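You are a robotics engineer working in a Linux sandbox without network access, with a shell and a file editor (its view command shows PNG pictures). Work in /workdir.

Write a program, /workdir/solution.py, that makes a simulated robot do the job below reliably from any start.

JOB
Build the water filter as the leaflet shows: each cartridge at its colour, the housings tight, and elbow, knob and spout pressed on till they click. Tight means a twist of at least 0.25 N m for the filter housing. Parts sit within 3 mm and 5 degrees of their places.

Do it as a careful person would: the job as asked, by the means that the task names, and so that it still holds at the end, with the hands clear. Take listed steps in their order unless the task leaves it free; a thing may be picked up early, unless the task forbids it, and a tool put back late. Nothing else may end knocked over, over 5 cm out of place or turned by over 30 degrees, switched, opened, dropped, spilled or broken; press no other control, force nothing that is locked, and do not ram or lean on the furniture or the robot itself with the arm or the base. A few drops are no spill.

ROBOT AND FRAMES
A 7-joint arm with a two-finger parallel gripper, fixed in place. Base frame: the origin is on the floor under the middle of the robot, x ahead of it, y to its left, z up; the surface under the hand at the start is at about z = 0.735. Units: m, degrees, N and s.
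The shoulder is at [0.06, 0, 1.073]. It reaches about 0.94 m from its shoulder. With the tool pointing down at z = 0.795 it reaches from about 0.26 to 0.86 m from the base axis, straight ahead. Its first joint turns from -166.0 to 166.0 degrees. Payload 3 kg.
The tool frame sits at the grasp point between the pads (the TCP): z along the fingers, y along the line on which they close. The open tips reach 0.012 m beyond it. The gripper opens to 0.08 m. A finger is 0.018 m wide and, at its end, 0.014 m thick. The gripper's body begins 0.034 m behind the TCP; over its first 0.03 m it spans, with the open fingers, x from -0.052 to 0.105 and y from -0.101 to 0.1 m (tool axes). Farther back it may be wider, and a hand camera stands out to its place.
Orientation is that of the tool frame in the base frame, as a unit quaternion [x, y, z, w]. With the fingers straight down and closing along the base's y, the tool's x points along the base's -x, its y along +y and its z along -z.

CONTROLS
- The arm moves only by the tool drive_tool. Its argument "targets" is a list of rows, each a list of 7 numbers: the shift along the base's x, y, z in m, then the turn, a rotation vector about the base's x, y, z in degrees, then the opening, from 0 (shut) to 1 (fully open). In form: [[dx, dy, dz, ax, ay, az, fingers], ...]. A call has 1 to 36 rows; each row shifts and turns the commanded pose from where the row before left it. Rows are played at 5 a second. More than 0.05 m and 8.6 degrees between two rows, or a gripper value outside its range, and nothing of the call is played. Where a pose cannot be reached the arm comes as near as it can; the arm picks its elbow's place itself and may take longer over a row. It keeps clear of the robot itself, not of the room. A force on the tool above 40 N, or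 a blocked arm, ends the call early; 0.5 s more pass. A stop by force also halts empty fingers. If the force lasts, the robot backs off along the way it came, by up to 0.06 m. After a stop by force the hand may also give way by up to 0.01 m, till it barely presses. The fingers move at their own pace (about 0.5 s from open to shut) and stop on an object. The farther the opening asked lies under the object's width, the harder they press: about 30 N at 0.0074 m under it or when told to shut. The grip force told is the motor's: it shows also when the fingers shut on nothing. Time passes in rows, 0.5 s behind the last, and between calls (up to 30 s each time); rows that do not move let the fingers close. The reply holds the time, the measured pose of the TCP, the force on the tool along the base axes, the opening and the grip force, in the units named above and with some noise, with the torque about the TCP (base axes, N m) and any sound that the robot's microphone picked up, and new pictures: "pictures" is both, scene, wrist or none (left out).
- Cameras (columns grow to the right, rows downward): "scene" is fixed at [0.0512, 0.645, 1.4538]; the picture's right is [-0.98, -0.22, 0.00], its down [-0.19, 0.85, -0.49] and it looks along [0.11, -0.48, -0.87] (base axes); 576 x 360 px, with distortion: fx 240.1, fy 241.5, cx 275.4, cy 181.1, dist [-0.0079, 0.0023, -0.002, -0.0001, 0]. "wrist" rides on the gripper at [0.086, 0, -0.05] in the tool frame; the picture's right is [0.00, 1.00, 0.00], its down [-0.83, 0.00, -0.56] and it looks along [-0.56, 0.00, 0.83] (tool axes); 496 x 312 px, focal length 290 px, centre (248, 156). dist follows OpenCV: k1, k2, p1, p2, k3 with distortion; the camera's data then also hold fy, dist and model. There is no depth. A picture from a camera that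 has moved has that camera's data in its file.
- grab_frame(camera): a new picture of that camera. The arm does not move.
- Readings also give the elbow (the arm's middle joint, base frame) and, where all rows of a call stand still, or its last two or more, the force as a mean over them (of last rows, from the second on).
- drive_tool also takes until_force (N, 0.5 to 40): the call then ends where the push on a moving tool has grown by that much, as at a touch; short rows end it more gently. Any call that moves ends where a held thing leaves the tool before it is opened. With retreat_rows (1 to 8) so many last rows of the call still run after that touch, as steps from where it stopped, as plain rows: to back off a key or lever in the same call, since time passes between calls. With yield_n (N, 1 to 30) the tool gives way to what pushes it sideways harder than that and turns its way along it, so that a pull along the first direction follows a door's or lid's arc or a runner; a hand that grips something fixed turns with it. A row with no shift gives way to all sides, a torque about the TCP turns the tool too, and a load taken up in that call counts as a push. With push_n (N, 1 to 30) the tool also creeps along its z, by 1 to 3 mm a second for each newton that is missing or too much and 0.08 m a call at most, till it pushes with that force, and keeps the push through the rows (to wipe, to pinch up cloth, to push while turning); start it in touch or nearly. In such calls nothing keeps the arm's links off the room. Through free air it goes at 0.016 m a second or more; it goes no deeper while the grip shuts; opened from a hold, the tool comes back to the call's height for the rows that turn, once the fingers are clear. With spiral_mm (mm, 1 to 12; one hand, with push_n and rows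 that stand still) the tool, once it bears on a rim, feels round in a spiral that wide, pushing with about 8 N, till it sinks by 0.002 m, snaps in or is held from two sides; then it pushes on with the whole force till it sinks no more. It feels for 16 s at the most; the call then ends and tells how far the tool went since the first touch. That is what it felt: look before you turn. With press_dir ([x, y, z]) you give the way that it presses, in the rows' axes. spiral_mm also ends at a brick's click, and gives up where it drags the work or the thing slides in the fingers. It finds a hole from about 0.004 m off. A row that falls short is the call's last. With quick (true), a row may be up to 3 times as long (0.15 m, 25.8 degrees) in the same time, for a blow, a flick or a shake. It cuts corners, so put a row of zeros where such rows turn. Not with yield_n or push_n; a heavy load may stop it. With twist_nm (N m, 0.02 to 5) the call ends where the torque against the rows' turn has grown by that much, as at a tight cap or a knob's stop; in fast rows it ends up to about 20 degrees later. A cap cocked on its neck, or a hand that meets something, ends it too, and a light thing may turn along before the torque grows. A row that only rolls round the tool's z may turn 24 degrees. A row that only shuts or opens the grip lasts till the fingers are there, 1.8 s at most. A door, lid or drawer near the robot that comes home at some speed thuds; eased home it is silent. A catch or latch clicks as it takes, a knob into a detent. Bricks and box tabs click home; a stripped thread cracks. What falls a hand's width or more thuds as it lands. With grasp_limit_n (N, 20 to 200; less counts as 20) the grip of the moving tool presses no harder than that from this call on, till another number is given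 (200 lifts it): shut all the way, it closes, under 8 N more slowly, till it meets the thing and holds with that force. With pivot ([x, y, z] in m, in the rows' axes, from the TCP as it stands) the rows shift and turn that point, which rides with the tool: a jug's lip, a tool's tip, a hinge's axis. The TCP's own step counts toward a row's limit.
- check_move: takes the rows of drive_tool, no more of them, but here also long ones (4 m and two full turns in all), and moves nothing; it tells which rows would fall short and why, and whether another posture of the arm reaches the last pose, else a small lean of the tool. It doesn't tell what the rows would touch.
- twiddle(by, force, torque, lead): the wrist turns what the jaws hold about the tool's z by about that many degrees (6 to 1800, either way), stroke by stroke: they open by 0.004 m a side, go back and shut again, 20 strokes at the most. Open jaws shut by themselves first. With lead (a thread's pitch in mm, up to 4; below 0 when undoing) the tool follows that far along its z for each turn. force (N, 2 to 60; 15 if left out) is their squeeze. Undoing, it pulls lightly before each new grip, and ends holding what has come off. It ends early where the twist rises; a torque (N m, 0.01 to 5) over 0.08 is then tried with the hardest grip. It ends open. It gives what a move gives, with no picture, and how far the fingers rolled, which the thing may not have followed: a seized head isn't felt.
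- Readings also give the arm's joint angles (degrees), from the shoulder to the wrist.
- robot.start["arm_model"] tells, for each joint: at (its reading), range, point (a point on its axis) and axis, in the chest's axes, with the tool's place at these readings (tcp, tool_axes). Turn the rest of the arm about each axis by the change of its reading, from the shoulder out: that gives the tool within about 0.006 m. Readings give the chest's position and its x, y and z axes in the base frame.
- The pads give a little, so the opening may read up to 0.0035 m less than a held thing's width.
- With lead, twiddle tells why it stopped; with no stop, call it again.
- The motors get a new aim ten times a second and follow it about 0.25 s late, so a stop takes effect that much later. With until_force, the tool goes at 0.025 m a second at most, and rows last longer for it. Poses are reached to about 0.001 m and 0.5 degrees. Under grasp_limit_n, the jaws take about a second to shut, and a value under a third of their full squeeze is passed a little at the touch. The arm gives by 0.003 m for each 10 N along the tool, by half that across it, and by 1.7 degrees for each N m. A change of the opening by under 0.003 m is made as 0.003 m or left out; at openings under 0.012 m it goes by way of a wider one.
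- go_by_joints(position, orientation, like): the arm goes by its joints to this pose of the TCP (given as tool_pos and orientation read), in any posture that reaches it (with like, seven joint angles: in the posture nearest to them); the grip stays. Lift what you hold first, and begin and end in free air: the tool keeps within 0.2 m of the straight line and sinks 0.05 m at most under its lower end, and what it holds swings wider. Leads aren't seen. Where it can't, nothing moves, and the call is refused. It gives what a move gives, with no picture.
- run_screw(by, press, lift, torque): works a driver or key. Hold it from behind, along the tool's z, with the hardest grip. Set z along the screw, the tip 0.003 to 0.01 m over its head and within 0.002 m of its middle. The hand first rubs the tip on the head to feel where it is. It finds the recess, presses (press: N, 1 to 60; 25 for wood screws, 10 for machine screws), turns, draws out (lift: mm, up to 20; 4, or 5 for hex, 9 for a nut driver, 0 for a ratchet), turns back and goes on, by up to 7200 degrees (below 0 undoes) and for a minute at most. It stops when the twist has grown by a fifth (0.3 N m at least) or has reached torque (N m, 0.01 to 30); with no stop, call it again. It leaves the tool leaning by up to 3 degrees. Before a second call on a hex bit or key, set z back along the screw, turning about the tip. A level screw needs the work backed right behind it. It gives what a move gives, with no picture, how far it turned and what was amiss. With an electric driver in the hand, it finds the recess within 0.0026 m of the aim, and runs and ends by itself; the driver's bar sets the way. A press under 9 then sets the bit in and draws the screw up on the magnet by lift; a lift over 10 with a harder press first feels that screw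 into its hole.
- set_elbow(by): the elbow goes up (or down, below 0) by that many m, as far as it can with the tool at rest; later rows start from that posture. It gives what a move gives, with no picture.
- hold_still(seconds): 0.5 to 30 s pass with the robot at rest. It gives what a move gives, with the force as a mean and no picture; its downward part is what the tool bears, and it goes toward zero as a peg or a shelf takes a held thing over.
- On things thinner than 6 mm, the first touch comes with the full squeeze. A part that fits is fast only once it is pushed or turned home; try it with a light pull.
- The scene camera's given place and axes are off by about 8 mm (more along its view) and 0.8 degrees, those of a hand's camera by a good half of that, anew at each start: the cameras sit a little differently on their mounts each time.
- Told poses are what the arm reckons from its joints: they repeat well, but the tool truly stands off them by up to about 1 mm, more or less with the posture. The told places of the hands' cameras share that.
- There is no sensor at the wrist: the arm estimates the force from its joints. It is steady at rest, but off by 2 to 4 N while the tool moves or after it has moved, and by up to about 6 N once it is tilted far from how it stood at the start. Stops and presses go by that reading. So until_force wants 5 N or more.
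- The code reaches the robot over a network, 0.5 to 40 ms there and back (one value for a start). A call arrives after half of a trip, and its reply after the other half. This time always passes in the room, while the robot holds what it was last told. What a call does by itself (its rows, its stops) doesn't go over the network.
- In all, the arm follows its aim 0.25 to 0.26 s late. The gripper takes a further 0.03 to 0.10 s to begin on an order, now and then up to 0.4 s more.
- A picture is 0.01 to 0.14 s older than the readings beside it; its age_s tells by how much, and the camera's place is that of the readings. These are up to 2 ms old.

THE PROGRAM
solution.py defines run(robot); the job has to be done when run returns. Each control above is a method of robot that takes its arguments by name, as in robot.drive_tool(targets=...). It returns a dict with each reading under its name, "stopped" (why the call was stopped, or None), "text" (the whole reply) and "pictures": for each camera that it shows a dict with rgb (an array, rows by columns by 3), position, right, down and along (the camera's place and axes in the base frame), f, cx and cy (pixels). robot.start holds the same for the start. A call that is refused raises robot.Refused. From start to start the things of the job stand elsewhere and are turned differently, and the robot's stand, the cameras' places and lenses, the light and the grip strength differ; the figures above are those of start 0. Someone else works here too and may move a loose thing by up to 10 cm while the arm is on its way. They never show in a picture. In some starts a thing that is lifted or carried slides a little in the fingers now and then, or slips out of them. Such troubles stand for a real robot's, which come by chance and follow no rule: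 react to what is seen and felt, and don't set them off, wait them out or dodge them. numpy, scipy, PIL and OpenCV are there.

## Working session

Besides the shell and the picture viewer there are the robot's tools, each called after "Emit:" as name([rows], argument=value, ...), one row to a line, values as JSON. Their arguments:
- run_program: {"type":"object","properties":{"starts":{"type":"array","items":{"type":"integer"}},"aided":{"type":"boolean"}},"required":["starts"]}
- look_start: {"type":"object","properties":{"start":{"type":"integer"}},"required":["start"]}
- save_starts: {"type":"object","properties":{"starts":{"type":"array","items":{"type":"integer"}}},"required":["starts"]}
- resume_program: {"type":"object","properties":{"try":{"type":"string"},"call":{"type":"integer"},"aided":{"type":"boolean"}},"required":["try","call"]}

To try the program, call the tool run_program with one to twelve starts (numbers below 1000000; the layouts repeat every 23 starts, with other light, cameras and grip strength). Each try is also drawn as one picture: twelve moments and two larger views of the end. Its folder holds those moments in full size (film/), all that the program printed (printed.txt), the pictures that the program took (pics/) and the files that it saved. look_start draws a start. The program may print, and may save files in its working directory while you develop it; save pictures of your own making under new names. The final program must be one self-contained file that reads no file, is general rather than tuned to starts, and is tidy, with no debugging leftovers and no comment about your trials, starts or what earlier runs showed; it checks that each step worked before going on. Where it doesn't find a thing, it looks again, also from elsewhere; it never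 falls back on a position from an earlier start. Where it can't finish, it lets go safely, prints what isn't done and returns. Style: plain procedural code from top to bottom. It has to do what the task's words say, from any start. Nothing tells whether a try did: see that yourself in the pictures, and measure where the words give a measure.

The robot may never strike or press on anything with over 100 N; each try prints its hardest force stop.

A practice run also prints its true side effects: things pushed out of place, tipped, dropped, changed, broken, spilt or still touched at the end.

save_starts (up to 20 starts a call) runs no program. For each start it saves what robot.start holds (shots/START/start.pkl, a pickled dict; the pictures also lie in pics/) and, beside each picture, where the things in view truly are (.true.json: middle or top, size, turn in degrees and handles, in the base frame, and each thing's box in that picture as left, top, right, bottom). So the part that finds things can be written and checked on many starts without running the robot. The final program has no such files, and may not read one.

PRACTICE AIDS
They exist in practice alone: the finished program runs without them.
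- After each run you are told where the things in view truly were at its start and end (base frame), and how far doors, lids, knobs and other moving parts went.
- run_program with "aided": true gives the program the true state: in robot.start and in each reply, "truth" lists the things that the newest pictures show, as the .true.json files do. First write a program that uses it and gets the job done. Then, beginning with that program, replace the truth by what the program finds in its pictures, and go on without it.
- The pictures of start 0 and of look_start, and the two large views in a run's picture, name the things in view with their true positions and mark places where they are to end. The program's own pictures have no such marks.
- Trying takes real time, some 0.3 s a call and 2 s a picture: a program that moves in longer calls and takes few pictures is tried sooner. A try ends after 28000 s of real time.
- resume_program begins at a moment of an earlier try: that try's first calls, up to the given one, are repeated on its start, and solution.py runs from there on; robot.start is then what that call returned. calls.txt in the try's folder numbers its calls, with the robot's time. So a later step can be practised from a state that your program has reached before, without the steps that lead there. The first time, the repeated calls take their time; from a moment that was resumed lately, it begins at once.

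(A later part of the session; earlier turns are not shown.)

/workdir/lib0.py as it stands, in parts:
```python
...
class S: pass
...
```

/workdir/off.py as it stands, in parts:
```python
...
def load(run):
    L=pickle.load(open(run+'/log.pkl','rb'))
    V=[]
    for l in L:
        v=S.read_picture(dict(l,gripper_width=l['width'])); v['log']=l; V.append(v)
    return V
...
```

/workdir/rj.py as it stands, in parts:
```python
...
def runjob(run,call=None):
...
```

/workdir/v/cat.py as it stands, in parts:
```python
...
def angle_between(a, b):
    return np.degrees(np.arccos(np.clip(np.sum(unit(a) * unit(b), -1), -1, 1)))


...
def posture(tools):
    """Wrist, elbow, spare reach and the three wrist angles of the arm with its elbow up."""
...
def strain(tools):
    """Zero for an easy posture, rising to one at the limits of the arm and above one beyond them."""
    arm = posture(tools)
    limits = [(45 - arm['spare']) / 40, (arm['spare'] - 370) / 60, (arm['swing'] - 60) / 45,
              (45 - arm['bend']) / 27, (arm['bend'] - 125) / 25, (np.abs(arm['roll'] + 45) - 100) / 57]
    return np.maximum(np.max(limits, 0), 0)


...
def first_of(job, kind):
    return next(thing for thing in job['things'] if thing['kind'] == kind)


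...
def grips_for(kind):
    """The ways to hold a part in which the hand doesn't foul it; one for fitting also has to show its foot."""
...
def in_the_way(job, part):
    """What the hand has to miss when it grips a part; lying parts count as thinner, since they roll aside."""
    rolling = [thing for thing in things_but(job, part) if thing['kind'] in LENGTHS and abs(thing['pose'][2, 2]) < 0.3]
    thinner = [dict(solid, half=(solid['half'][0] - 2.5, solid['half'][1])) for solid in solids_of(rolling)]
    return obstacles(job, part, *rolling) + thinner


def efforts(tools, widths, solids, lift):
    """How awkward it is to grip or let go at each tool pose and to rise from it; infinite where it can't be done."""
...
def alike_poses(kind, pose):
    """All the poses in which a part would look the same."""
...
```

Emit:
run_program(starts=[2,8,11,12,13,14,15,16,18,19,20,22], aided=true)

```text
start 2: the program ran to its end; ended at 1374 s after 612 calls; force stops 0; side effects: none; picture: runs/032_start2/film.png
truly, at the start (base frame, m): filter base middle [0.651, 0.495, 0.783], turned -45.0 degrees; housing seal middle [0.443, 0.511, 0.762], turned -45.0 degrees; sediment cartridge middle [0.843, 0.134, 0.784], turned -116.0 degrees; housing seal middle [0.506, 0.449, 0.762], turned -45.0 degrees; carbon cartridge middle [0.73, 0.205, 0.796], turned -114.0 degrees; housing seal middle [0.568, 0.387, 0.762], turned -45.0 degrees; mineral cartridge middle [0.68, 0.109, 0.784], turned -41.0 degrees; filter housing middle [0.366, 0.785, 0.768], turned 135.0 degrees; filter housing middle [0.421, 0.616, 0.808], turned -45.0 degrees; filter housing middle [0.321, 0.566, 0.774], turned -28.0 degrees; spout middle [0.841, 0.308, 0.845], turned -85.0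 degrees; tap knob middle [0.665, 0.283, 0.756], turned -45.0 degrees; inlet elbow middle [0.63, 0.326, 0.763], turned -135.0 degrees
truly, at the end (base frame, m): filter base middle [0.651, 0.496, 0.783], turned -45.0 degrees; housing seal middle [0.715, 0.432, 0.784], turned -75.0 degrees; sediment cartridge middle [0.588, 0.559, 0.848], turned -91.0 degrees; housing seal middle [0.589, 0.559, 0.784], turned -34.0 degrees; carbon cartridge middle [0.651, 0.496, 0.848], turned -94.0 degrees; housing seal middle [0.651, 0.496, 0.784], turned -45.0 degrees; mineral cartridge middle [0.714, 0.431, 0.848], turned 109.0 degrees; filter housing middle [0.715, 0.432, 0.848], turned 162.0 degrees; filter housing middle [0.588, 0.559, 0.848], turned -62.0 degrees; filter housing middle [0.651, 0.496, 0.848], turned 69.0 degrees; spout middle [0.757, 0.379, 0.867], turned -45.0 degrees; tap knob middle [0.743, 0.365, 0.791], turned -67.0 degrees; inlet elbow middle [0.537, 0.611, 0.797], turned -46.0 degrees
0  The water filter is built.
cpu 108 calls 612 pictures 153 t 1374.1

start 8: the program ran to its end; ended at 1486 s after 665 calls; force stops 0; side effects: none; picture: runs/032_start8/film.png
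truly, at the start (base frame, m): filter base middle [0.71, -0.16, 0.783], turned -90.0 degrees; housing seal middle [0.575, -0.002, 0.762], turned -90.0 degrees; sediment cartridge middle [0.593, -0.539, 0.784], turned 160.0 degrees; housing seal middle [0.575, -0.09, 0.762], turned -90.0 degrees; carbon cartridge middle [0.535, -0.417, 0.796], turned 134.0 degrees; housing seal middle [0.575, -0.178, 0.762], turned -90.0 degrees; mineral cartridge middle [0.487, -0.513, 0.784], turned 41.0 degrees; filter housing middle [0.804, 0.155, 0.774], turned 137.0 degrees; filter housing middle [0.645, 0.131, 0.774], turned 36.0 degrees; filter housing middle [0.549, 0.178, 0.774], turned -180.0 degrees; spout middle [0.712, -0.427, 0.845], turned -130.0 degrees; tap knob middle [0.57, -0.32, 0.756], turned -90.0 degrees; inlet elbow middle [0.576, -0.265, 0.763], turned 180.0 degrees; seal rest middle [0.575, -0.09, 0.753], turned -90.0 degrees; walnut pastry board middle [0.67, -0.16, 0.741], turned -90.0 degrees
truly, at the end (base frame, m): filter base middle [0.71, -0.16, 0.783], turned -90.0 degrees; housing seal middle [0.711, -0.25, 0.784], turned -115.0 degrees; sediment cartridge middle [0.71, -0.07, 0.848], turned -164.0 degrees; housing seal middle [0.711, -0.07, 0.784], turned -96.0 degrees; carbon cartridge middle [0.71, -0.16, 0.848], turned 158.0 degrees; housing seal middle [0.711, -0.159, 0.784], turned -102.0 degrees; mineral cartridge middle [0.71, -0.249, 0.848], turned 68.0 degrees; filter housing middle [0.711, -0.07, 0.848], turned -89.0 degrees; filter housing middle [0.71, -0.16, 0.848], turned -112.0 degrees; filter housing middle [0.71, -0.25, 0.848], turned 97.0 degrees; spout middle [0.703, -0.317, 0.867], turned -90.0 degrees; tap knob middle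 [0.683, -0.317, 0.791], turned -122.0 degrees; inlet elbow middle [0.711, 0.003, 0.797], turned -89.0 degrees; seal rest middle [0.576, -0.087, 0.753], turned -90.0 degrees; walnut pastry board middle [0.67, -0.16, 0.741], turned -90.0 degrees
1 not well seal 170 True The water filter is built.
cpu 126 calls 665 pictures 171 t 1486.1

start 11: the program ran to its end; ended at 1853 s after 866 calls; force stops 0; side effects: none; picture: runs/032_start11/film.png
truly, at the start (base frame, m): filter base middle [0.702, 0.484, 0.783], turned -50.0 degrees; housing seal middle [0.479, 0.476, 0.762], turned -45.0 degrees; sediment cartridge middle [0.93, 0.15, 0.784], turned 44.0 degrees; housing seal middle [0.541, 0.414, 0.762], turned -45.0 degrees; carbon cartridge middle [0.716, 0.17, 0.796], turned -58.0 degrees; housing seal middle [0.603, 0.351, 0.762], turned -45.0 degrees; mineral cartridge middle [0.762, 0.034, 0.784], turned -75.0 degrees; filter housing middle [0.456, 0.58, 0.808], turned -45.0 degrees; filter housing middle [0.368, 0.629, 0.774], turned 135.0 degrees; spout middle [0.876, 0.272, 0.845], turned -85.0 degrees; tap knob middle [0.7, 0.247, 0.756], turned -45.0 degrees; inlet elbow middle [0.685, 0.32, 0.76], turned 141.0 degrees; seal rest middle [0.541, 0.414, 0.753], turned -45.0 degrees
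truly, at the end (base frame, m): filter base middle [0.701, 0.484, 0.783], turned -50.0 degrees; housing seal middle [0.76, 0.415, 0.784], turned 121.0 degrees; sediment cartridge middle [0.643, 0.553, 0.848], turned 1.0 degrees; housing seal middle [0.643, 0.553, 0.784], turned 168.0 degrees; carbon cartridge middle [0.701, 0.484, 0.848], turned -118.0 degrees; housing seal middle [0.702, 0.484, 0.784], turned 160.0 degrees; mineral cartridge middle [0.759, 0.415, 0.848], turned -109.0 degrees; filter housing middle [0.759, 0.415, 0.848], turned -170.0 degrees; filter housing middle [0.644, 0.553, 0.848], turned -143.0 degrees; filter housing middle [0.701, 0.484, 0.848], turned -17.0 degrees; spout middle [0.797, 0.359, 0.867], turned -50.0 degrees; tap knob middle [0.781, 0.346, 0.791], turned -68.0 degrees; inlet elbow middle [0.597, 0.609, 0.797], turned -49.0 degrees; seal rest middle [0.539, 0.416, 0.753], turned -45.0 degrees
6 line_up: not got there sediment 234; insert failed sediment 234; dropped sediment 234; line_up: not got there elbow 610; insert failed elbow 610; dropped elbow 610 The water filter is built.
cpu 148 calls 866 pictures 227 t 1853.0

start 12: the program ran to its end; ended at 1444 s after 667 calls; force stops 0; side effects: none; picture: runs/032_start12/film.png
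truly, at the start (base frame, m): filter base middle [0.615, 0.459, 0.783], turned -45.0 degrees; housing seal middle [0.408, 0.476, 0.762], turned -45.0 degrees; sediment cartridge middle [0.792, 0.184, 0.796], turned -45.0 degrees; housing seal middle [0.47, 0.414, 0.762], turned -45.0 degrees; carbon cartridge middle [0.706, 0.185, 0.796], turned 77.0 degrees; housing seal middle [0.533, 0.351, 0.762], turned -45.0 degrees; mineral cartridge middle [0.827, 0.111, 0.784], turned -24.0 degrees; filter housing middle [0.412, 0.708, 0.774], turned 111.0 degrees; filter housing middle [0.373, 0.615, 0.774], turned -73.0 degrees; filter housing middle [0.261, 0.586, 0.774], turned -120.0 degrees; spout middle [0.806, 0.272, 0.845], turned -85.0 degrees; tap knob middle [0.666, 0.235, 0.756], turned 98.0 degrees; inlet elbow middle [0.594, 0.29, 0.763], turned -135.0 degrees; seal rest middle [0.47, 0.414, 0.753], turned -45.0 degrees; walnut pastry board middle [0.587, 0.431, 0.741], turned -45.0 degrees
truly, at the end (base frame, m): filter base middle [0.615, 0.459, 0.783], turned -45.0 degrees; housing seal middle [0.679, 0.395, 0.784], turned -59.0 degrees; sediment cartridge middle [0.552, 0.523, 0.848], turned -47.0 degrees; carbon cartridge middle [0.615, 0.459, 0.848], turned 100.0 degrees; housing seal middle [0.616, 0.459, 0.784], turned -52.0 degrees; mineral cartridge middle [0.678, 0.395, 0.848], turned 28.0 degrees; filter housing middle [0.679, 0.395, 0.848], turned 1.0 degrees; filter housing middle [0.552, 0.523, 0.848], turned 7.0 degrees; filter housing middle [0.615, 0.459, 0.848], turned 61.0 degrees; spout middle [0.721, 0.342, 0.867], turned -45.0 degrees; tap knob middle [0.707, 0.328, 0.791], turned 51.0 degrees; inlet elbow middle [0.501, 0.574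, 0.797], turned -46.0 degrees; seal rest middle [0.471, 0.414, 0.753], turned -45.0 degrees; walnut pastry board middle [0.587, 0.431, 0.741], turned -45.0 degrees
0  The water filter is built.
cpu 123 calls 667 pictures 169 t 1444.0

start 13: the program ran to its end; ended at 1500 s after 674 calls; force stops 0; side effects: none; picture: runs/032_start13/film.png
truly, at the start (base frame, m): filter base middle [0.686, 0.46, 0.783], turned -45.0 degrees; housing seal middle [0.479, 0.476, 0.762], turned -45.0 degrees; sediment cartridge middle [0.891, 0.062, 0.751], turned 22.0 degrees; housing seal middle [0.541, 0.414, 0.762], turned -45.0 degrees; carbon cartridge middle [0.737, 0.156, 0.796], turned -83.0 degrees; housing seal middle [0.603, 0.351, 0.762], turned -45.0 degrees; mineral cartridge middle [0.856, 0.023, 0.752], turned -142.0 degrees; filter housing middle [0.514, 0.699, 0.774], turned 146.0 degrees; filter housing middle [0.483, 0.591, 0.774], turned -156.0 degrees; filter housing middle [0.354, 0.529, 0.774], turned -57.0 degrees; spout middle [0.876, 0.273, 0.845], turned -85.0 degrees; tap knob middle [0.7, 0.247, 0.756], turned -45.0 degrees; inlet elbow middle [0.665, 0.29, 0.763], turned -135.0 degrees
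truly, at the end (base frame, m): filter base middle [0.686, 0.461, 0.783], turned -45.0 degrees; housing seal middle [0.75, 0.398, 0.784], turned 145.0 degrees; sediment cartridge middle [0.622, 0.525, 0.848], turned 53.0 degrees; housing seal middle [0.622, 0.525, 0.784], turned -35.0 degrees; carbon cartridge middle [0.685, 0.461, 0.848], turned -59.0 degrees; housing seal middle [0.686, 0.461, 0.784], turned -34.0 degrees; mineral cartridge middle [0.749, 0.397, 0.848], turned -29.0 degrees; filter housing middle [0.749, 0.397, 0.848], turned -96.0 degrees; filter housing middle [0.622, 0.525, 0.848], turned 75.0 degrees; filter housing middle [0.686, 0.461, 0.848], turned 61.0 degrees; spout middle [0.792, 0.344, 0.867], turned -45.0 degrees; tap knob middle [0.777, 0.33, 0.791], turned -67.0 degrees; inlet elbow middle [0.571, 0.576, 0.797], turned -46.0 degrees
0  The water filter is built.
cpu 119 calls 674 pictures 171 t 1500.3

start 14: the program ran to its end; ended at 560 s after 249 calls; force stops 0; side effects: none; picture: runs/032_start14/film.png
truly, at the start (base frame, m): filter base middle [0.728, 0.342, 0.783], turned -45.0 degrees; housing seal middle [0.521, 0.358, 0.762], turned -45.0 degrees; sediment cartridge middle [0.956, -0.004, 0.784], turned -108.0 degrees; housing seal middle [0.583, 0.295, 0.762], turned -45.0 degrees; carbon cartridge middle [0.81, 0.098, 0.796], turned -59.0 degrees; housing seal middle [0.645, 0.233, 0.762], turned -45.0 degrees; mineral cartridge middle [0.858, -0.022, 0.796], turned -125.0 degrees; filter housing middle [0.458, 0.62, 0.769], turned 135.0 degrees; filter housing middle [0.498, 0.462, 0.808], turned -45.0 degrees; filter housing middle [0.421, 0.514, 0.773], turned 135.0 degrees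; spout middle [0.919, 0.155, 0.845], turned -85.0 degrees; tap knob middle [0.742, 0.13, 0.756], turned -45.0 degrees; inlet elbow middle [0.707, 0.172, 0.763], turned -135.0 degrees; seal rest middle [0.583, 0.295, 0.753], turned -45.0 degrees; walnut pastry board middle [0.7, 0.313, 0.741], turned -45.0 degrees
truly, at the end (base frame, m): filter base middle [0.728, 0.342, 0.783], turned -45.0 degrees; housing seal middle [0.792, 0.278, 0.784], turned -98.0 degrees; sediment cartridge middle [0.956, -0.004, 0.784], turned -108.0 degrees; housing seal middle [0.664, 0.406, 0.784], turned -65.0 degrees; carbon cartridge middle [0.727, 0.342, 0.848], turned -34.0 degrees; housing seal middle [0.728, 0.342, 0.784], turned -75.0 degrees; mineral cartridge middle [0.792, 0.278, 0.848], turned -115.0 degrees; filter housing middle [0.458, 0.62, 0.769], turned 135.0 degrees; filter housing middle [0.498, 0.462, 0.808], turned -45.0 degrees; filter housing middle [0.421, 0.514, 0.773], turned 135.0 degrees; spout middle [0.916, 0.155, 0.844], turned -85.0 degrees; tap knob middle [0.742, 0.13, 0.756], turned -45.0 degrees; inlet elbow middle [0.707, 0.172, 0.763], turned -135.0 degrees; seal rest middle [0.584, 0.296, 0.753], turned -45.0 degrees; walnut pastry board middle [0.7, 0.313, 0.741], turned -45.0 degrees
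0  Not done: sediment, housing, housing, housing, elbow, knob, spout
cpu 74 calls 249 pictures 85 t 560.1

start 15: the program ran to its end; ended at 1514 s after 673 calls; force stops 0; side effects: none; picture: runs/032_start15/film.png
truly, at the start (base frame, m): filter base middle [0.651, 0.495, 0.783], turned -45.0 degrees; housing seal middle [0.443, 0.511, 0.762], turned -45.0 degrees; sediment cartridge middle [0.827, 0.219, 0.796], turned -45.0 degrees; housing seal middle [0.506, 0.449, 0.762], turned -45.0 degrees; carbon cartridge middle [0.663, 0.162, 0.784], turned -67.0 degrees; housing seal middle [0.568, 0.387, 0.762], turned -45.0 degrees; mineral cartridge middle [0.771, 0.182, 0.796], turned 149.0 degrees; filter housing middle [0.434, 0.762, 0.774], turned 44.0 degrees; filter housing middle [0.46, 0.644, 0.774], turned -143.0 degrees; filter housing middle [0.34, 0.589, 0.774], turned 11.0 degrees; spout middle [0.841, 0.308, 0.845], turned -85.0 degrees; tap knob middle [0.671, 0.265, 0.756], turned -120.0 degrees; inlet elbow middle [0.655, 0.356, 0.76], turned -23.0 degrees; seal rest middle [0.506, 0.449, 0.753], turned -45.0 degrees; walnut pastry board middle [0.622, 0.467, 0.741], turned -45.0 degrees
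truly, at the end (base frame, m): filter base middle [0.651, 0.495, 0.783], turned -45.0 degrees; housing seal middle [0.714, 0.43, 0.784], turned -31.0 degrees; sediment cartridge middle [0.588, 0.559, 0.848], turned -53.0 degrees; housing seal middle [0.587, 0.558, 0.784], turned -50.0 degrees; carbon cartridge middle [0.652, 0.495, 0.848], turned 57.0 degrees; housing seal middle [0.651, 0.495, 0.784], turned -40.0 degrees; mineral cartridge middle [0.714, 0.431, 0.848], turned 168.0 degrees; filter housing middle [0.715, 0.431, 0.848], turned 68.0 degrees; filter housing middle [0.588, 0.559, 0.848], turned 120.0 degrees; filter housing middle [0.651, 0.495, 0.848], turned -157.0 degrees; spout middle [0.757, 0.378, 0.867], turned -45.0 degrees; tap knob middle [0.743, 0.364, 0.791], turned -136.0 degrees; inlet elbow middle [0.537, 0.61, 0.797], turned -45.0 degrees; seal rest middle [0.505, 0.45, 0.753], turned -45.0 degrees; walnut pastry board middle [0.622, 0.467, 0.741], turned -45.0 degrees
0  The water filter is built.
cpu 125 calls 673 pictures 171 t 1514.0

start 16: the program ran to its end; ended at 608 s after 268 calls; force stops 0; side effects: none; picture: runs/032_start16/film.png
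truly, at the start (base frame, m): filter base middle [0.686, 0.459, 0.783], turned -45.0 degrees; housing seal middle [0.479, 0.476, 0.762], turned -45.0 degrees; sediment cartridge middle [0.929, 0.111, 0.751], turned 44.0 degrees; housing seal middle [0.541, 0.414, 0.762], turned -45.0 degrees; carbon cartridge middle [0.699, 0.128, 0.784], turned 31.0 degrees; housing seal middle [0.603, 0.351, 0.762], turned -45.0 degrees; mineral cartridge middle [0.808, 0.03, 0.784], turned 141.0 degrees; filter housing middle [0.523, 0.673, 0.774], turned 91.0 degrees; filter housing middle [0.456, 0.58, 0.808], turned -45.0 degrees; filter housing middle [0.34, 0.54, 0.773], turned -123.0 degrees; spout middle [0.876, 0.272, 0.845], turned -85.0 degrees; tap knob middle [0.7, 0.247, 0.756], turned -45.0 degrees; inlet elbow middle [0.693, 0.316, 0.76], turned 76.0 degrees; seal rest middle [0.541, 0.414, 0.753], turned -45.0 degrees; walnut pastry board middle [0.658, 0.431, 0.741], turned -45.0 degrees
truly, at the end (base frame, m): filter base middle [0.686, 0.46, 0.783], turned -45.0 degrees; housing seal middle [0.75, 0.396, 0.784], turned -79.0 degrees; sediment cartridge middle [0.96, 0.081, 0.751], turned 45.0 degrees; housing seal middle [0.622, 0.522, 0.784], turned -44.0 degrees; carbon cartridge middle [0.687, 0.459, 0.848], turned 169.0 degrees; housing seal middle [0.686, 0.46, 0.784], turned -61.0 degrees; mineral cartridge middle [0.75, 0.396, 0.848], turned 95.0 degrees; filter housing middle [0.523, 0.673, 0.774], turned 91.0 degrees; filter housing middle [0.456, 0.58, 0.808], turned -45.0 degrees; filter housing middle [0.34, 0.54, 0.773], turned -122.0 degrees; spout middle [0.873, 0.272, 0.844], turned -85.0 degrees; tap knob middle [0.7, 0.247, 0.756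], turned -45.0 degrees; inlet elbow middle [0.693, 0.316, 0.76], turned 76.0 degrees; seal rest middle [0.539, 0.414, 0.753], turned -45.0 degrees; walnut pastry board middle [0.658, 0.431, 0.741], turned -45.0 degrees
1 push sediment 230 [873.7 152.53 768.47] [909.06  Not done: sediment, housing, housing, housing, elbow, knob, spout
cpu 73 calls 268 pictures 92 t 607.8

start 18: the program ran to its end; ended at 1483 s after 657 calls; force stops 0; side effects: none; picture: runs/032_start18/film.png
truly, at the start (base frame, m): filter base middle [0.629, 0.465, 0.783], turned 121.0 degrees; housing seal middle [0.408, 0.476, 0.762], turned -45.0 degrees; sediment cartridge middle [0.784, 0.159, 0.796], turned 12.0 degrees; housing seal middle [0.47, 0.414, 0.762], turned -45.0 degrees; carbon cartridge middle [0.611, 0.141, 0.784], turned -61.0 degrees; housing seal middle [0.533, 0.351, 0.762], turned -45.0 degrees; mineral cartridge middle [0.716, 0.035, 0.784], turned 93.0 degrees; filter housing middle [0.3, 0.734, 0.762], turned -115.0 degrees; filter housing middle [0.385, 0.58, 0.808], turned -45.0 degrees; filter housing middle [0.297, 0.539, 0.774], turned 15.0 degrees; spout middle [0.806, 0.272, 0.845], turned -85.0 degrees; tap knob middle [0.629, 0.247, 0.756], turned -45.0 degrees; inlet elbow middle [0.603, 0.301, 0.76], turned 50.0 degrees; seal rest middle [0.47, 0.414, 0.753], turned -45.0 degrees; walnut pastry board middle [0.587, 0.431, 0.741], turned -45.0 degrees
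truly, at the end (base frame, m): filter base middle [0.63, 0.465, 0.783], turned 121.0 degrees; sediment cartridge middle [0.676, 0.388, 0.848], turned 5.0 degrees; housing seal middle [0.631, 0.465, 0.784], turned -32.0 degrees; carbon cartridge middle [0.63, 0.465, 0.848], turned -83.0 degrees; housing seal middle [0.676, 0.387, 0.784], turned -71.0 degrees; mineral cartridge middle [0.584, 0.542, 0.848], turned 135.0 degrees; filter housing middle [0.584, 0.543, 0.848], turned -143.0 degrees; filter housing middle [0.676, 0.388, 0.848], turned -81.0 degrees; filter housing middle [0.63, 0.465, 0.848], turned 16.0 degrees; spout middle [0.557, 0.604, 0.867], turned 120.0 degrees; tap knob middle [0.574, 0.614, 0.791], turned -179.0 degrees; inlet elbow middle [0.713, 0.325, 0.797], turned 120.0 degrees; seal rest middle [0.47, 0.415, 0.753], turned -45.0 degrees; walnut pastry board middle [0.587, 0.431, 0.741], turned -45.0 degrees
3 line_up: not got there mineral 234; insert failed mineral 234; dropped mineral 234 The water filter is built.
cpu 126 calls 657 pictures 169 t 1483.2

start 19: the program ran to its end; ended at 533 s after 247 calls; force stops 0; side effects: none; picture: runs/032_start19/film.png
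truly, at the start (base frame, m): filter base middle [0.721, 0.424, 0.783], turned -45.0 degrees; housing seal middle [0.514, 0.44, 0.762], turned -45.0 degrees; sediment cartridge middle [0.955, 0.115, 0.784], turned 109.0 degrees; housing seal middle [0.576, 0.378, 0.762], turned -45.0 degrees; carbon cartridge middle [0.829, 0.177, 0.796], turned 115.0 degrees; housing seal middle [0.639, 0.316, 0.762], turned -45.0 degrees; mineral cartridge middle [0.815, -0.049, 0.752], turned -44.0 degrees; filter housing middle [0.451, 0.728, 0.768], turned 135.0 degrees; filter housing middle [0.52, 0.553, 0.774], turned 20.0 degrees; filter housing middle [0.382, 0.495, 0.774], turned -135.0 degrees; spout middle [0.912, 0.237, 0.845], turned -85.0 degrees; tap knob middle [0.735, 0.212, 0.756], turned -45.0 degrees; inlet elbow middle [0.701, 0.255, 0.763], turned -135.0 degrees; seal rest middle [0.576, 0.378, 0.753], turned -45.0 degrees
truly, at the end (base frame, m): filter base middle [0.722, 0.425, 0.783], turned -45.0 degrees; housing seal middle [0.786, 0.362, 0.784], turned 5.0 degrees; sediment cartridge middle [0.955, 0.115, 0.784], turned 109.0 degrees; housing seal middle [0.657, 0.488, 0.784], turned -43.0 degrees; carbon cartridge middle [0.721, 0.424, 0.848], turned 133.0 degrees; housing seal middle [0.721, 0.424, 0.784], turned -68.0 degrees; mineral cartridge middle [0.786, 0.36, 0.848], turned -127.0 degrees; filter housing middle [0.451, 0.728, 0.768], turned 135.0 degrees; filter housing middle [0.52, 0.553, 0.774], turned 20.0 degrees; filter housing middle [0.382, 0.495, 0.774], turned -135.0 degrees; spout middle [0.909, 0.237, 0.844], turned -85.0 degrees; tap knob middle [0.735, 0.212, 0.756], turned -45.0 degrees; inlet elbow middle [0.701, 0.255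, 0.763], turned -135.0 degrees; seal rest middle [0.576, 0.38, 0.753], turned -45.0 degrees
0  Not done: sediment, housing, housing, housing, elbow, knob, spout
cpu 66 calls 247 pictures 85 t 533.2

start 20: the program ran to its end; ended at 1988 s after 922 calls; force stops 0; side effects: none; picture: runs/032_start20/film.png
truly, at the start (base frame, m): filter base middle [0.685, 0.373, 0.783], turned -46.0 degrees; housing seal middle [0.478, 0.392, 0.762], turned -46.0 degrees; sediment cartridge middle [0.944, 0.057, 0.784], turned 106.0 degrees; housing seal middle [0.539, 0.329, 0.762], turned -46.0 degrees; carbon cartridge middle [0.719, 0.053, 0.796], turned 66.0 degrees; housing seal middle [0.601, 0.266, 0.762], turned -46.0 degrees; mineral cartridge middle [0.804, 0.073, 0.796], turned -88.0 degrees; filter housing middle [0.464, 0.624, 0.773], turned 162.0 degrees; filter housing middle [0.501, 0.543, 0.774], turned -29.0 degrees; filter housing middle [0.347, 0.481, 0.774], turned 107.0 degrees; spout middle [0.873, 0.185, 0.845], turned -86.0 degrees; tap knob middle [0.708, 0.155, 0.756], turned -11.0 degrees; inlet elbow middle [0.676, 0.235, 0.76], turned 5.0 degrees; seal rest middle [0.539, 0.329, 0.753], turned -46.0 degrees
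truly, at the end (base frame, m): filter base middle [0.686, 0.375, 0.783], turned -45.0 degrees; housing seal middle [0.75, 0.312, 0.784], turned -65.0 degrees; sediment cartridge middle [0.624, 0.44, 0.848], turned -168.0 degrees; housing seal middle [0.623, 0.44, 0.784], turned -54.0 degrees; carbon cartridge middle [0.686, 0.375, 0.848], turned 88.0 degrees; housing seal middle [0.687, 0.375, 0.784], turned -68.0 degrees; mineral cartridge middle [0.75, 0.312, 0.848], turned -77.0 degrees; filter housing middle [0.686, 0.375, 0.848], turned -112.0 degrees; filter housing middle [0.623, 0.44, 0.848], turned -45.0 degrees; filter housing middle [0.749, 0.311, 0.848], turned 36.0 degrees; spout middle [0.791, 0.259, 0.867], turned -45.0 degrees; tap knob middle [0.777, 0.245, 0.791], turned -20.0 degrees; inlet elbow middle [0.572, 0.491, 0.797], turned -46.0 degrees; seal rest middle [0.541, 0.329, 0.753], turned -46.0 degrees
2 dropped housing 467; dropped elbow 634 The water filter is built.
cpu 200 calls 922 pictures 241 t 1987.8

start 22: the program ran to its end; ended at 1611 s after 718 calls; force stops 0; side effects: none; picture: runs/032_start22/film.png
truly, at the start (base frame, m): filter base middle [0.617, 0.447, 0.783], turned -56.0 degrees; housing seal middle [0.408, 0.476, 0.762], turned -45.0 degrees; sediment cartridge middle [0.859, 0.082, 0.752], turned -142.0 degrees; housing seal middle [0.47, 0.414, 0.762], turned -45.0 degrees; carbon cartridge middle [0.628, 0.123, 0.784], turned -73.0 degrees; housing seal middle [0.533, 0.351, 0.762], turned -45.0 degrees; mineral cartridge middle [0.793, 0.063, 0.784], turned 18.0 degrees; filter housing middle [0.414, 0.696, 0.774], turned 13.0 degrees; filter housing middle [0.429, 0.6, 0.774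], turned 53.0 degrees; filter housing middle [0.28, 0.527, 0.773], turned -135.0 degrees; spout middle [0.806, 0.272, 0.845], turned -85.0 degrees; tap knob middle [0.644, 0.226, 0.756], turned -53.0 degrees; inlet elbow middle [0.594, 0.29, 0.763], turned -135.0 degrees; seal rest middle [0.47, 0.414, 0.753], turned -45.0 degrees; walnut pastry board middle [0.587, 0.431, 0.741], turned -45.0 degrees
truly, at the end (base frame, m): filter base middle [0.618, 0.447, 0.783], turned -56.0 degrees; housing seal middle [0.668, 0.372, 0.784], turned -74.0 degrees; sediment cartridge middle [0.569, 0.522, 0.848], turned 144.0 degrees; carbon cartridge middle [0.619, 0.447, 0.848], turned -45.0 degrees; housing seal middle [0.618, 0.447, 0.784], turned -52.0 degrees; mineral cartridge middle [0.668, 0.372, 0.848], turned 49.0 degrees; filter housing middle [0.618, 0.447, 0.848], turned -88.0 degrees; filter housing middle [0.568, 0.522, 0.848], turned 45.0 degrees; filter housing middle [0.668, 0.372, 0.848], turned 93.0 degrees; spout middle [0.699, 0.312, 0.867], turned -56.0 degrees; tap knob middle [0.682, 0.301, 0.791], turned -116.0 degrees; inlet elbow middle [0.528, 0.583, 0.797], turned -58.0 degrees; seal rest middle [0.473, 0.41, 0.753], turned -45.0 degrees; walnut pastry board middle [0.587, 0.431, 0.741], turned -45.0 degrees
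2 not well seal 85 True; spiral knob 682 [-0.46 0.27 -0.1 ] The water filter is built.
cpu 134 calls 718 pictures 187 t 1610.9
```

```bash
cd /workdir; for s in 14 16 19; do echo == $s; tail -14 runs/032_start$s/out.txt | cut -c1-200; done; cat rj.py; cat t3.py | head -40; for s in 11 20; do grep -h "sediment" runs/032_start$s/out.txt | cut -c1-200; done
```

```text
== 14
   measure_grip [0.92 0.93] gain 0.02 [-0.26  0.07  0.66] [-0.05  0.05  0.01] ERR [0.1 0.6 0.3] tilt 0/0
   base_seen 0.98 [-0.22  0.31 -0.01] [ 0.    0.   -0.07]
   lower -0.4 [ 0.02 -0.23] [-1.0, -1.4, 1.4] stopped in row 20: the force on the tool changed by as much as was asked; the commanded pose now lies on the row's line, as far along as the tool got
   base_seen 0.98 [ 0.23  0.02 -0.14] [-0.   -0.   -0.02]
   inspect [0.94 0.94 0.63] 0.36 [ 0.01 -0.39  0.27] [ 0.08 -0.07  0.  ]
   find_again sediment 60 [0.5, 0.63] moved [-0.2   0.1   0.01]
[228 p76] ('sediment', -90.0, 0) at [956.  -4. 784.] err [0.09 0.48 0.66] yaw 121.4 NO PLAN
   find_again sediment 60 [0.45, 0.62] moved [ 0.06 -0.23  0.04]
[234 p79] ('sediment', -90.0, 0) at [956.  -4. 784.] err [0.14 0.25 0.7 ] yaw 121.4 NO PLAN
   find_again sediment 60 [0.49, 0.64] moved [-0.13  0.13  0.06]
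[241 p82] ('sediment', -90.0, 0) at [956.  -4. 785.] err [0.02 0.38 0.77] yaw 121.4 NO PLAN
   find_again sediment 60 [0.47, 0.63] moved [ 0.12 -0.09  0.08]
[247 p85] ('sediment', -90.0, 0) at [956.  -4. 785.] err [0.14 0.29 0.84] yaw 121.4 NO PLAN
Not done: sediment, housing, housing, housing, elbow, knob, spout
== 16
   inspect [0.92 0.57 0.63] 0.33 [ 0.2   0.09 -0.52] [-0.08  0.12  0.  ]
   find_again sediment 60 [0.49, 0.63] moved [-0.1   0.64  0.58]
[230 p77] ('sediment', -90.0, 0) at [929. 110. 752.] err [-0.05 -0.4   0.97] yaw -1.1 NO PLAN
!! push sediment 230 [873.7  152.53 768.47] [909.06 117.18 768.47]
   find_again base 60 [0.15, 0.53] moved [ 0.07 -0.02 -0.  ]
   find_again sediment 60 [0.53, 0.67] moved [-4.2   5.1   0.39]
[248 p83] ('sediment', -90.0, 0) at [960.  80. 752.] err [ 0.11 -0.32  1.14] yaw -3.6 NO PLAN
   find_again sediment 60 [0.51, 0.66] moved [ 0.15  0.05 -0.13]
[254 p86] ('sediment', -90.0, 0) at [960.  81. 752.] err [ 0.26 -0.28  1.  ] yaw -3.1 NO PLAN
   find_again sediment 60 [0.52, 0.67] moved [-0.29  0.07  0.16]
[260 p89] ('sediment', -90.0, 0) at [960.  81. 752.] err [-0.02 -0.21  1.16] yaw -5.0 NO PLAN
   find_again sediment 60 [0.52, 0.66] moved [ 0.08 -0.01  0.04]
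[266 p92] ('sediment', -90.0, 0) at [960.  81. 752.] err [ 0.05 -0.22  1.2 ] yaw -4.3 NO PLAN
Not done: sediment, housing, housing, housing, elbow, knob, spout
== 19
   measure_grip [0.76 0.92] gain 0.02 [-0.79 -0.16  1.22] [ 0.08 -0.28 -0.06] ERR [0.  0.7 0.7] tilt 0/0
   base_seen 0.9 [ 0.46 -0.33 -0.1 ] [-0.   -0.   -0.06]
   lower 0.0 [ 0.69 -0.19] [0.6, -0.2, 0.0] stopped in row 21: the force on the tool changed by as much as was asked; the commanded pose now lies on the row's line, as far along as the tool got
   base_seen 0.96 [ 0.02  0.17 -0.04] [ 0.   -0.   -0.07]
   inspect [0.93 0.93 0.68] 0.39 [ 0.41 -0.5   0.04] [0.09 0.03 0.  ]
   find_again sediment 60 [0.49, 0.62] moved [-0.07 -0.43  0.27]
[227 p76] ('sediment', -90.0, 0) at [955. 116. 784.] err [0.13 0.74 0.66] yaw -123.7 NO PLAN
   find_again sediment 60 [0.49, 0.64] moved [-0.1   0.01  0.31]
[233 p79] ('sediment', -90.0, 0) at [955. 116. 785.] err [0.03 0.75 0.98] yaw -123.7 NO PLAN
   find_again sediment 60 [0.5, 0.63] moved [-0.02  0.03 -0.09]
[239 p82] ('sediment', -90.0, 0) at [955. 116. 785.] err [0.01 0.79 0.88] yaw -123.7 NO PLAN
   find_again sediment 60 [0.49, 0.61] moved [-0.12  0.04 -0.01]
[245 p85] ('sediment', -90.0, 0) at [955. 116. 785.] err [-0.11  0.83  0.88] yaw -123.7 NO PLAN
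Not done: sediment, housing, housing, housing, elbow, knob, spout
from off import *
def runjob(run,call=None):
    run='/workdir/runs/'+run; V=load(run)
    fs=sorted(glob.glob(run+'/job*.pkl'),key=lambda f:int(f.split('job')[-1][:-4]))
    def at(c):
        f=[f for f in fs if int(f.split('job')[-1][:-4])<=c][-1]; job=pickle.load(open(f,'rb'))
        for t in job['things']:
            old=t['shape']; t['shape']=S.SHAPES[t['kind']]+[dict({'rounding':0},**p) for p in old[len(S.SHAPES[t['kind']]):]]
        job['survey']=V[:12]; return job
    return V,at
def crop(im,c,w,h): return cv2.getRectSubPix(im,(w,h),tuple(map(float,c)))
def draw(job,v,things,zoom=3):
    im=cv2.resize((v['rgb'][:,:,::-1]*255).astype(np.uint8),None,fx=zoom,fy=zoom,interpolation=cv2.INTER_CUBIC); cam=S.camera_of(job,v)
    for th,col in zip(things,[(0,255,0),(0,0,255),(255,0,255)]*3):
        P,_=S.visible_outline(th,S.solids_of([o for o in things if o is not th]),v,cam)
        for q in (S.project(v,cam,P)+.5)*zoom-.5: cv2.circle(im,tuple(np.round(q*8).astype(int)),10,col,-1,cv2.LINE_AA,3)
    return im
from rj import *
def show(pl):
    if not pl: return 'NO PLAN'
    g=S.inverse(pl['pose'])@pl['tool']
    return f"cost {pl['cost']:.1f} tilt {np.degrees(np.arctan2(g[2,0],-g[2,2])):.0f} g {g[:3,3]} "+('direct' if pl['direct'] else f"stop {pl['goal'][:3,3].round()} up {pl['goal'][2,2]:.2f}")
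def near(job,p): return min(job['things'],key=lambda t:np.linalg.norm(S.middle_of(t)-p))
def push(job,part):
    t0=time.time(); p=S.plan_push(job,part)
    if p is None: return print('  no push')
    print('  push',p[0][:3,3],'->',p[1][:3,3],'z axis',p[0][:3,2],'part',S.middle_of(part),round(time.time()-t0,1))
if __name__=='__main__':
    V,at=runjob('029_start13'); job=at(267); part=near(job,(502,498,766))
    print(show(S.plan_task(job,('sediment',-90,0),part))); push(job,part)
    V,at=runjob('029_start11'); job=at(438); part=near(job,(767,417,798))
    print(show(S.plan_task(job,('seal',90,0),part))); push(job,part)
    other=[t for t in job['things'] if t['kind']=='seal' and t is not part][0]
    print(S.middle_of(other),[ (t['centre'],t['tilt']) for v in V[139:142] for t in v['log']['truth'] if 'housing seal' in t['name']][:3])
    views=V[139:142]
    th=S.search(dict(job,things=S.things_but(job,other)),views,'seal',S.middle_of(part),100); print(S.middle_of(th),S.angle_between(th['pose'][:3,2],S.UP),th['score'])
    other['pose']=th['pose']; print(show(S.plan_task(job,('seal',0,0),other))); push(job,other)
    V,at=runjob('030_start10'); job=at(954); part=S.first_of(job,'spout'); job['survey']=runjob('029_start10')[0][:12]
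    t0=time.time(); print(show(S.plan_task(job,('spout',157,24),part)),time.time()-t0); push(job,part)
   find_again sediment 60 [0.49, 0.61] moved [-0.09 -0.08  0.64]
[226 p76] ('sediment', -90.0, 0) at [930. 151. 785.] err [-0.33  0.65  0.88] yaw -39.6 cost 2.8 tilt -30 h 82 yaw 0 direct
!! line_up: not got there sediment 234
!! insert failed sediment 234
!! dropped sediment 234
   find_again sediment 60 [0.46, 0.02] moved [  8.73 -25.79   0.58]
[248 p83] ('sediment', -90.0, 0) at [913. 191. 796.] err [0.01 0.62 0.58] yaw -51.3 cost 3.4 tilt -40 h 79 yaw 0 direct
   find_again sediment 60 [0.5, 0.62] moved [-0.75  0.9   0.9 ]
[246 p81] ('sediment', -90.0, 0) at [945.  58. 785.] err [0.59 1.11 1.13] yaw -115.7 cost 3.6 tilt -40 h 79 yaw 0 direct
```

```bash
cd /workdir && python3 - <<'E'
from rj import *
import pickle
st=pickle.load(open('shots/14/start.pkl','rb')); am=st['arm_model']
print(am)
for run,call,p in (('032_start14',228,(956,-4,784)),('032_start19',227,(955,116,784)),('032_start16',230,(929,110,752))):
    V,at=runjob(run); job=at(call); part=S.first_of(job,'sediment')
    grips=S.grips_for('sediment'); poses=S.alike_poses('sediment',part['pose']); tools=poses[:,None]@grips['pose']
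    T=tools.reshape(-1,4,4); a=S.posture(T); s=S.strain(T)
    tilt=S.angle_between(T[:,:3,2],-S.UP)
    ok=(a['spare']>3)&(tilt<95)
    print(run,ok.sum(),(ok&(s<0.95)).sum())
    for k in np.flatnonzero(ok)[np.argsort(s[ok])][:12]:
        print('  ',T[k,:3,3].round(),'tilt',tilt[k].round(),'slope',T[k,2,1].round(2),{n:round(float(a[n][k]),1) for n in ('spare','swing','bend','roll')},s[k].round(2), S.efforts(T[k][None],33.4,S.in_the_way(job,part),40))
E
cat lib0.py | head -60; grep -h " q\[" runs/032_start20/trace.txt | sed -n 246,262p | cut -c1-220
```

```text
{'at': [23.08, -10.6, 1.21, 127.48, 0.24, 63.12, 24.05], 'range': [[-164.0, 164.0], [-99.0, 99.0], [-164.0, 164.0], [6.0, 174.0], [-164.0, 164.0], [-33.0, 179.0], [-209.0, 119.0]], 'point': [[0.06, 0.0, 0.0], [0.06, 0.0, 0.0], [0.0065, -0.0228, 0.3106], [0.0804, 0.0106, 0.3258], [0.4268, 0.1663, 0.2258], [0.4268, 0.1663, 0.2258], [0.5071, 0.2023, 0.1188]], 'axis': [[0.0, 0.0, 1.0], [-0.392, 0.92, 0.0], [-0.1693, -0.0721, 0.9829], [-0.411, 0.9117, -0.0039], [0.8139, 0.365, -0.4521], [-0.4092, 0.9124, -0.0002], [0.0001, -0.0001, -1.0]], 'slides': [False, False, False, False, False, False, False], 'tcp': [0.5072, 0.2023, 0.0188], 'tool_axes': [[-1.0, -0.0019, -0.0001], [-0.0019, 1.0, -0.0001], [0.0001, -0.0001, -1.0]]}
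032_start14 464 0
   [953.  -2. 818.] tilt 50.0 slope -0.0 {'spare': 6.9, 'swing': 57.3, 'bend': 21.3, 'roll': 71.0} 0.95 [inf]
   [953.  -2. 818.] tilt 50.0 slope 0.0 {'spare': 6.9, 'swing': 57.3, 'bend': 21.3, 'roll': -109.0} 0.95 [inf]
   [953.  -2. 817.] tilt 50.0 slope -0.0 {'spare': 6.8, 'swing': 57.3, 'bend': 21.3, 'roll': 71.0} 0.96 [inf]
   [953.  -2. 817.] tilt 50.0 slope 0.0 {'spare': 6.8, 'swing': 57.3, 'bend': 21.3, 'roll': -109.0} 0.96 [inf]
   [953.  -2. 817.] tilt 60.0 slope 0.0 {'spare': 6.8, 'swing': 84.3, 'bend': 20.0, 'roll': -84.0} 0.96 [inf]
   [953.  -2. 817.] tilt 60.0 slope -0.0 {'spare': 6.8, 'swing': 84.3, 'bend': 20.0, 'roll': 96.0} 0.96 [inf]
   [954.  -4. 818.] tilt 40.0 slope -0.0 {'spare': 6.7, 'swing': 24.1, 'bend': 21.7, 'roll': -33.0} 0.96 [inf]
   [954.  -4. 818.] tilt 40.0 slope -0.0 {'spare': 6.6, 'swing': 24.1, 'bend': 21.7, 'roll': -33.0} 0.96 [inf]
   [953.  -2. 817.] tilt 60.0 slope 0.0 {'spare': 6.6, 'swing': 84.5, 'bend': 20.0, 'roll': -83.8} 0.96 [inf]
   [953.  -2. 817.] tilt 60.0 slope -0.0 {'spare': 6.6, 'swing': 84.5, 'bend': 20.0, 'roll': 96.2} 0.96 [inf]
   [954.  -3. 818.] tilt 40.0 slope -0.0 {'spare': 8.2, 'swing': 17.1, 'bend': 19.0, 'roll': 22.8} 0.96 [inf]
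   [954.  -3. 818.] tilt 40.0 slope 0.0 {'spare': 8.2, 'swing': 17.1, 'bend': 19.0, 'roll': -157.2} 0.96 [inf]
032_start19 122 0
   [953. 115. 818.] tilt 40.0 slope -0.0 {'spare': 3.4, 'swing': 0.9, 'bend': 19.9, 'roll': -1.1} 1.04 [inf]
   [953. 115. 818.] tilt 40.0 slope 0.0 {'spare': 3.4, 'swing': 0.9, 'bend': 19.9, 'roll': -181.1} 1.04 [inf]
   [953. 115. 818.] tilt 40.0 slope -0.0 {'spare': 3.3, 'swing': 0.9, 'bend': 19.8, 'roll': -1.2} 1.04 [inf]
   [953. 115. 818.] tilt 40.0 slope 0.0 {'spare': 3.3, 'swing': 0.9, 'bend': 19.8, 'roll': -181.2} 1.04 [inf]
   [952. 115. 817.] tilt 50.0 slope -0.0 {'spare': 4.3, 'swing': 47.3, 'bend': 14.6, 'roll': -55.5} 1.13 [inf]
   [952. 115. 818.] tilt 50.0 slope -0.0 {'spare': 4.3, 'swing': 47.6, 'bend': 14.5, 'roll': -55.8} 1.13 [inf]
   [952. 116. 818.] tilt 50.0 slope 0.0 {'spare': 4.4, 'swing': 46.6, 'bend': 13.7, 'roll': -125.8} 1.16 [inf]
   [952. 116. 818.] tilt 50.0 slope -0.0 {'spare': 4.4, 'swing': 46.6, 'bend': 13.7, 'roll': 54.2} 1.16 [inf]
   [952. 116. 817.] tilt 50.0 slope -0.0 {'spare': 4.3, 'swing': 46.7, 'bend': 13.7, 'roll': 54.3} 1.16 [inf]
   [952. 116. 817.] tilt 50.0 slope 0.0 {'spare': 4.3, 'swing': 46.7, 'bend': 13.7, 'roll': -125.7} 1.16 [inf]
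   [952. 115. 818.] tilt 50.0 slope 0.0 {'spare': 4.3, 'swing': 47.6, 'bend': 14.5, 'roll': 124.2} 1.21 [inf]
   [952. 115. 817.] tilt 50.0 slope 0.0 {'spare': 4.3, 'swing': 47.3, 'bend': 14.6, 'roll': 124.5} 1.22 [inf]
032_start16 1102 141
   [905. 134. 754.] tilt 56.0 slope -0.5 {'spare': 18.1, 'swing': 87.9, 'bend': 27.1, 'roll': -35.5} 0.67 [inf]
   [905. 133. 754.] tilt 56.0 slope -0.5 {'spare': 17.9, 'swing': 87.8, 'bend': 27.0, 'roll': -35.6} 0.68 [inf]
   [905. 130. 754.] tilt 53.0 slope 0.79 {'spare': 16.3, 'swing': 77.9, 'bend': 29.1, 'roll': -10.9} 0.72 [inf]
   [906. 130. 754.] tilt 53.0 slope 0.79 {'spare': 16.1, 'swing': 77.8, 'bend': 29.2, 'roll': -10.8} 0.72 [inf]
   [906. 130. 754.] tilt 60.0 slope 0.87 {'spare': 16.6, 'swing': 92.7, 'bend': 32.1, 'roll': -24.5} 0.73 [inf]
   [905. 130. 754.] tilt 60.0 slope 0.87 {'spare': 16.8, 'swing': 92.8, 'bend': 32.1, 'roll': -24.7} 0.73 [inf]
   [908. 132. 752.] tilt 56.0 slope -0.5 {'spare': 15.6, 'swing': 86.9, 'bend': 27.0, 'roll': -36.7} 0.74 [inf]
   [905. 134. 754.] tilt 54.0 slope -0.38 {'spare': 15.4, 'swing': 79.3, 'bend': 31.1, 'roll': -48.4} 0.74 [inf]
   [908. 132. 752.] tilt 56.0 slope -0.5 {'spare': 15.4, 'swing': 86.9, 'bend': 26.9, 'roll': -36.8} 0.74 [inf]
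   [905. 134. 754.] tilt 54.0 slope -0.38 {'spare': 15.2, 'swing': 79.3, 'bend': 31.1, 'roll': -48.5} 0.74 [inf]
   [906. 130. 755.] tilt 45.0 slope 0.71 {'spare': 14.9, 'swing': 61.7, 'bend': 28.5, 'roll': 3.7} 0.75 [inf]
   [906. 130. 755.] tilt 45.0 slope -0.71 {'spare': 14.9, 'swing': 61.7, 'bend': 28.5, 'roll': -176.3} 0.75 [inf]
import numpy as np, cv2, time, pickle
from scipy.spatial.transform import Rotation as Rot
np.set_printoptions(precision=4,suppress=True)
def pose(r):
    return np.array(r['tool_pos'],float), Rot.from_quat(r['orientation']).as_matrix()
def Rz(d): return Rot.from_euler('z',d,degrees=True).as_matrix()
def Ry(d): return Rot.from_euler('y',d,degrees=True).as_matrix()
def Rx(d): return Rot.from_euler('x',d,degrees=True).as_matrix()
DOWN=np.diag([-1.,1,-1]); Z=np.array([0,0,1.])
class S: pass
LOG=[]
def init(robot):
    S.robot=robot; S.r=robot.start; S.g=min(1,S.r['gripper_width']/0.08)
def drive(rows,**kw):
    S.r=S.robot.drive_tool(targets=[list(map(float,r)) for r in rows],**kw); return S.r
def show(tag=''):
    r=S.r; skip=('stopped','text','t','tool_pos','orientation','contact_force','mean force','torque','gripper_width','gripper_force','joint angles','elbow',"joints allow a turn about the tool's z of",'chest position','chest axes','truth','pictures','stops so far')
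    print(tag,r['t'],r['tool_pos'],'F',r.get('mean force',r['contact_force']),'T',r['torque'],'w',r['gripper_width'],r['gripper_force'],(r['stopped'] or '')[:90],{k:v for k,v in r.items() if k not in skip and not k.startswith('stopped in')} or '')
def move(p,R=None,g=None,step=0.045,ang=8.0,fine=False,**kw):
    p0,R0=pose(S.r); R=R0 if R is None else R
    if g is not None: S.g=g
    d=np.array(p)-p0; rv=Rot.from_matrix(R@R0.T).as_rotvec(degrees=True)
    n=int(max(1,np.ceil(np.linalg.norm(d)/step),np.ceil(np.linalg.norm(rv)/ang)))
    rows=[list(d/n)+list(rv/n)+[S.g] for _ in range(n)]
    for i in range(0,len(rows),36):
        drive(rows[i:i+36],**kw)
        if S.r['stopped']: break
    if fine: move(p,R)
    return S.r
def still(n=2,g=None,**kw):
    if g is not None: S.g=g
    return drive([[0,0,0,0,0,0,S.g]]*n,**kw)
def pic(*names):
    r=still(1,pictures='both'); LOG.append(r)
    for t in r.get('truth',[]):
        if any(n in t['name'] for n in names): print('   ',len(LOG)-1,t['name'],t['centre'],t['yaw'],t['tilt'],t['foot_top_z'])
def save(): pickle.dump(LOG,open('log.pkl','wb'))
CAMP=np.array([0.086,0,-0.05]); CAMA=np.array([-0.5628,0,0.8266])
def look(target,dist,yaw,pitch,*names):
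    R=Rz(yaw)@Ry(pitch-55.75)@DOWN
    move(np.array(target)-dist*(R@CAMA)-R@CAMP,R); pic(*names)
BASE=np.array([0.69975,-0.1173,0.747]); BR=Rz(-91.23)
def onbase(x,y,z): return BASE+BR@np.array([x,y,z])
246 1r d[0. 0. 0.] a[0. 0. 0.] o55 {'pictures': 'wrist'} -> p[847.  105.9 954.3] q[ 16  49 -12  66   3  58  34] f[-1.8, 0.6, 1.6] w55.9 g0.0  
247 1r d[0. 0. 0.] a[0. 0. 0.] o55  -> p[847.  105.9 954.3] q[ 16  49 -12  66   3  58  34] f[-1.8, 0.6, 1.6] w55.9 g0.0  
248 13r d[ 97.5 -47.9 -87.8] a[  0.1 -31.6  44.6] o55  -> p[944.7  57.9 866.5] q[ -4  68  13  55   8  19 -30] f[-1.3, 1.0, -0.5] w55.9 g0.0  
249 1r d[0. 0. 0.] a[0. 0. 0.] o55 {'pictures': 'wrist'} -> p[944.6  58.1 866.1] q[ -4  68  13  55   8  19 -30] f[-0.5, 0.2, -0.6] w55.9 g0.1  
250 13r d[ -0.1   0.2 -51.4] a[ 0.   0.2 -0.1] o55 {'until_force': 7.0} -> p[944.4  58.  814.1] q[ -3  76  13  48   8  19 -31] f[-0.5, 0.3, -0.6] w55.9 g0.2  
251 1r d[0. 0. 0.] a[0. 0. 0.] o34  -> p[944.4  58.  814.1] q[ -3  76  13  48   8  19 -31] f[-0.5, 0.3, -0.7] w34.8 g0.0  
252 1r d[0. 0. 0.] a[0. 0. 0.] o0  -> p[944.4  58.  814. ] q[ -3  76  13  48   8  19 -31] f[-0.5, 0.3, -0.6] w32.9 g27.9  
253 4r d[ 0.  0. 32.] a[0. 0. 0.] o0 {'until_force': 9} -> p[944.4  57.7 846.6] q[ -4  71  13  53   8  19 -30] f[-2.7, -1.4, -0.2] w32.9 g28.7  
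254 32r d[-322.   380.3   74.6] a[ 1.9  3.1 84. ] o0  -> p[622.  438.1 920.7] q[ -7  46  47  98  12  37 -87] f[0.6, -0.2, 0.5] w32.6 g28.1  
255 1r d[0. 0. 0.] a[0. 0. 0.] o0 {'pictures': 'wrist'} -> p[622.2 437.9 920.8] q[ -7  46  47  98  12  37 -87] f[0.6, -0.2, 0.5] w32.6 g27.6  
256 2r d[ 0.3  0.1 -9.6] a[0.  0.1 0.1] o0 {'until_force': 7.0} -> p[623.  438.8 911.3] q[ -7  47  46  98  12  37 -87] f[0.7, -0.5, 1.4] w32.6 g28.0  
257 1r d[0. 0. 0.] a[0. 0. 0.] o0 {'pictures': 'wrist'} -> p[622.9 438.7 911.4] q[ -7  47  46  98  12  37 -87] f[0.6, -0.7, 1.6] w32.6 g27.9  
258 1r d[-0.  -1.2  0.3] a[-0.3  0.   0. ] o0  -> p[622.5 437.3 911.3] q[ -7  47  46  98  12  36 -87] f[1.9, -0.2, -0.1] w32.6 g27.8  
259 30r d[  0.1  -0.  -58.9] a[-0.1 -0.   0. ] o0 {'until_force': 7.0} -> p[622.6 437.  878.2] q[ -6  50  45  98  11  34 -88] f[-0.2, -0.9, 0.9] w32.6 g28.3 stopped in row 20: the force on the tool changed by as much as 
260 1r d[0. 0. 0.] a[0. 0. 0.] o55  -> p[622.6 437.  878.1] q[ -6  50  45  98  11  34 -88] f[0.2, -0.6, 0.0] w55.5 g0.0  
261 5r d[ 0.1  0.  52.4] a[0. 0. 0.] o55  -> p[622.5 436.8 929.5] q[ -8  45  47  98  12  38 -86] f[0.7, -0.2, 1.0] w55.5 g0.0  
262 12r d[ 58.3 -42.9  72.1] a[-30.6 -19.   36.1] o55  -> p[ 681.4  393.8 1002.6] q[   8   45   36   69  -20   75 -102] f[0.1, 0.1, 1.0] w55.5 g0.0  
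```

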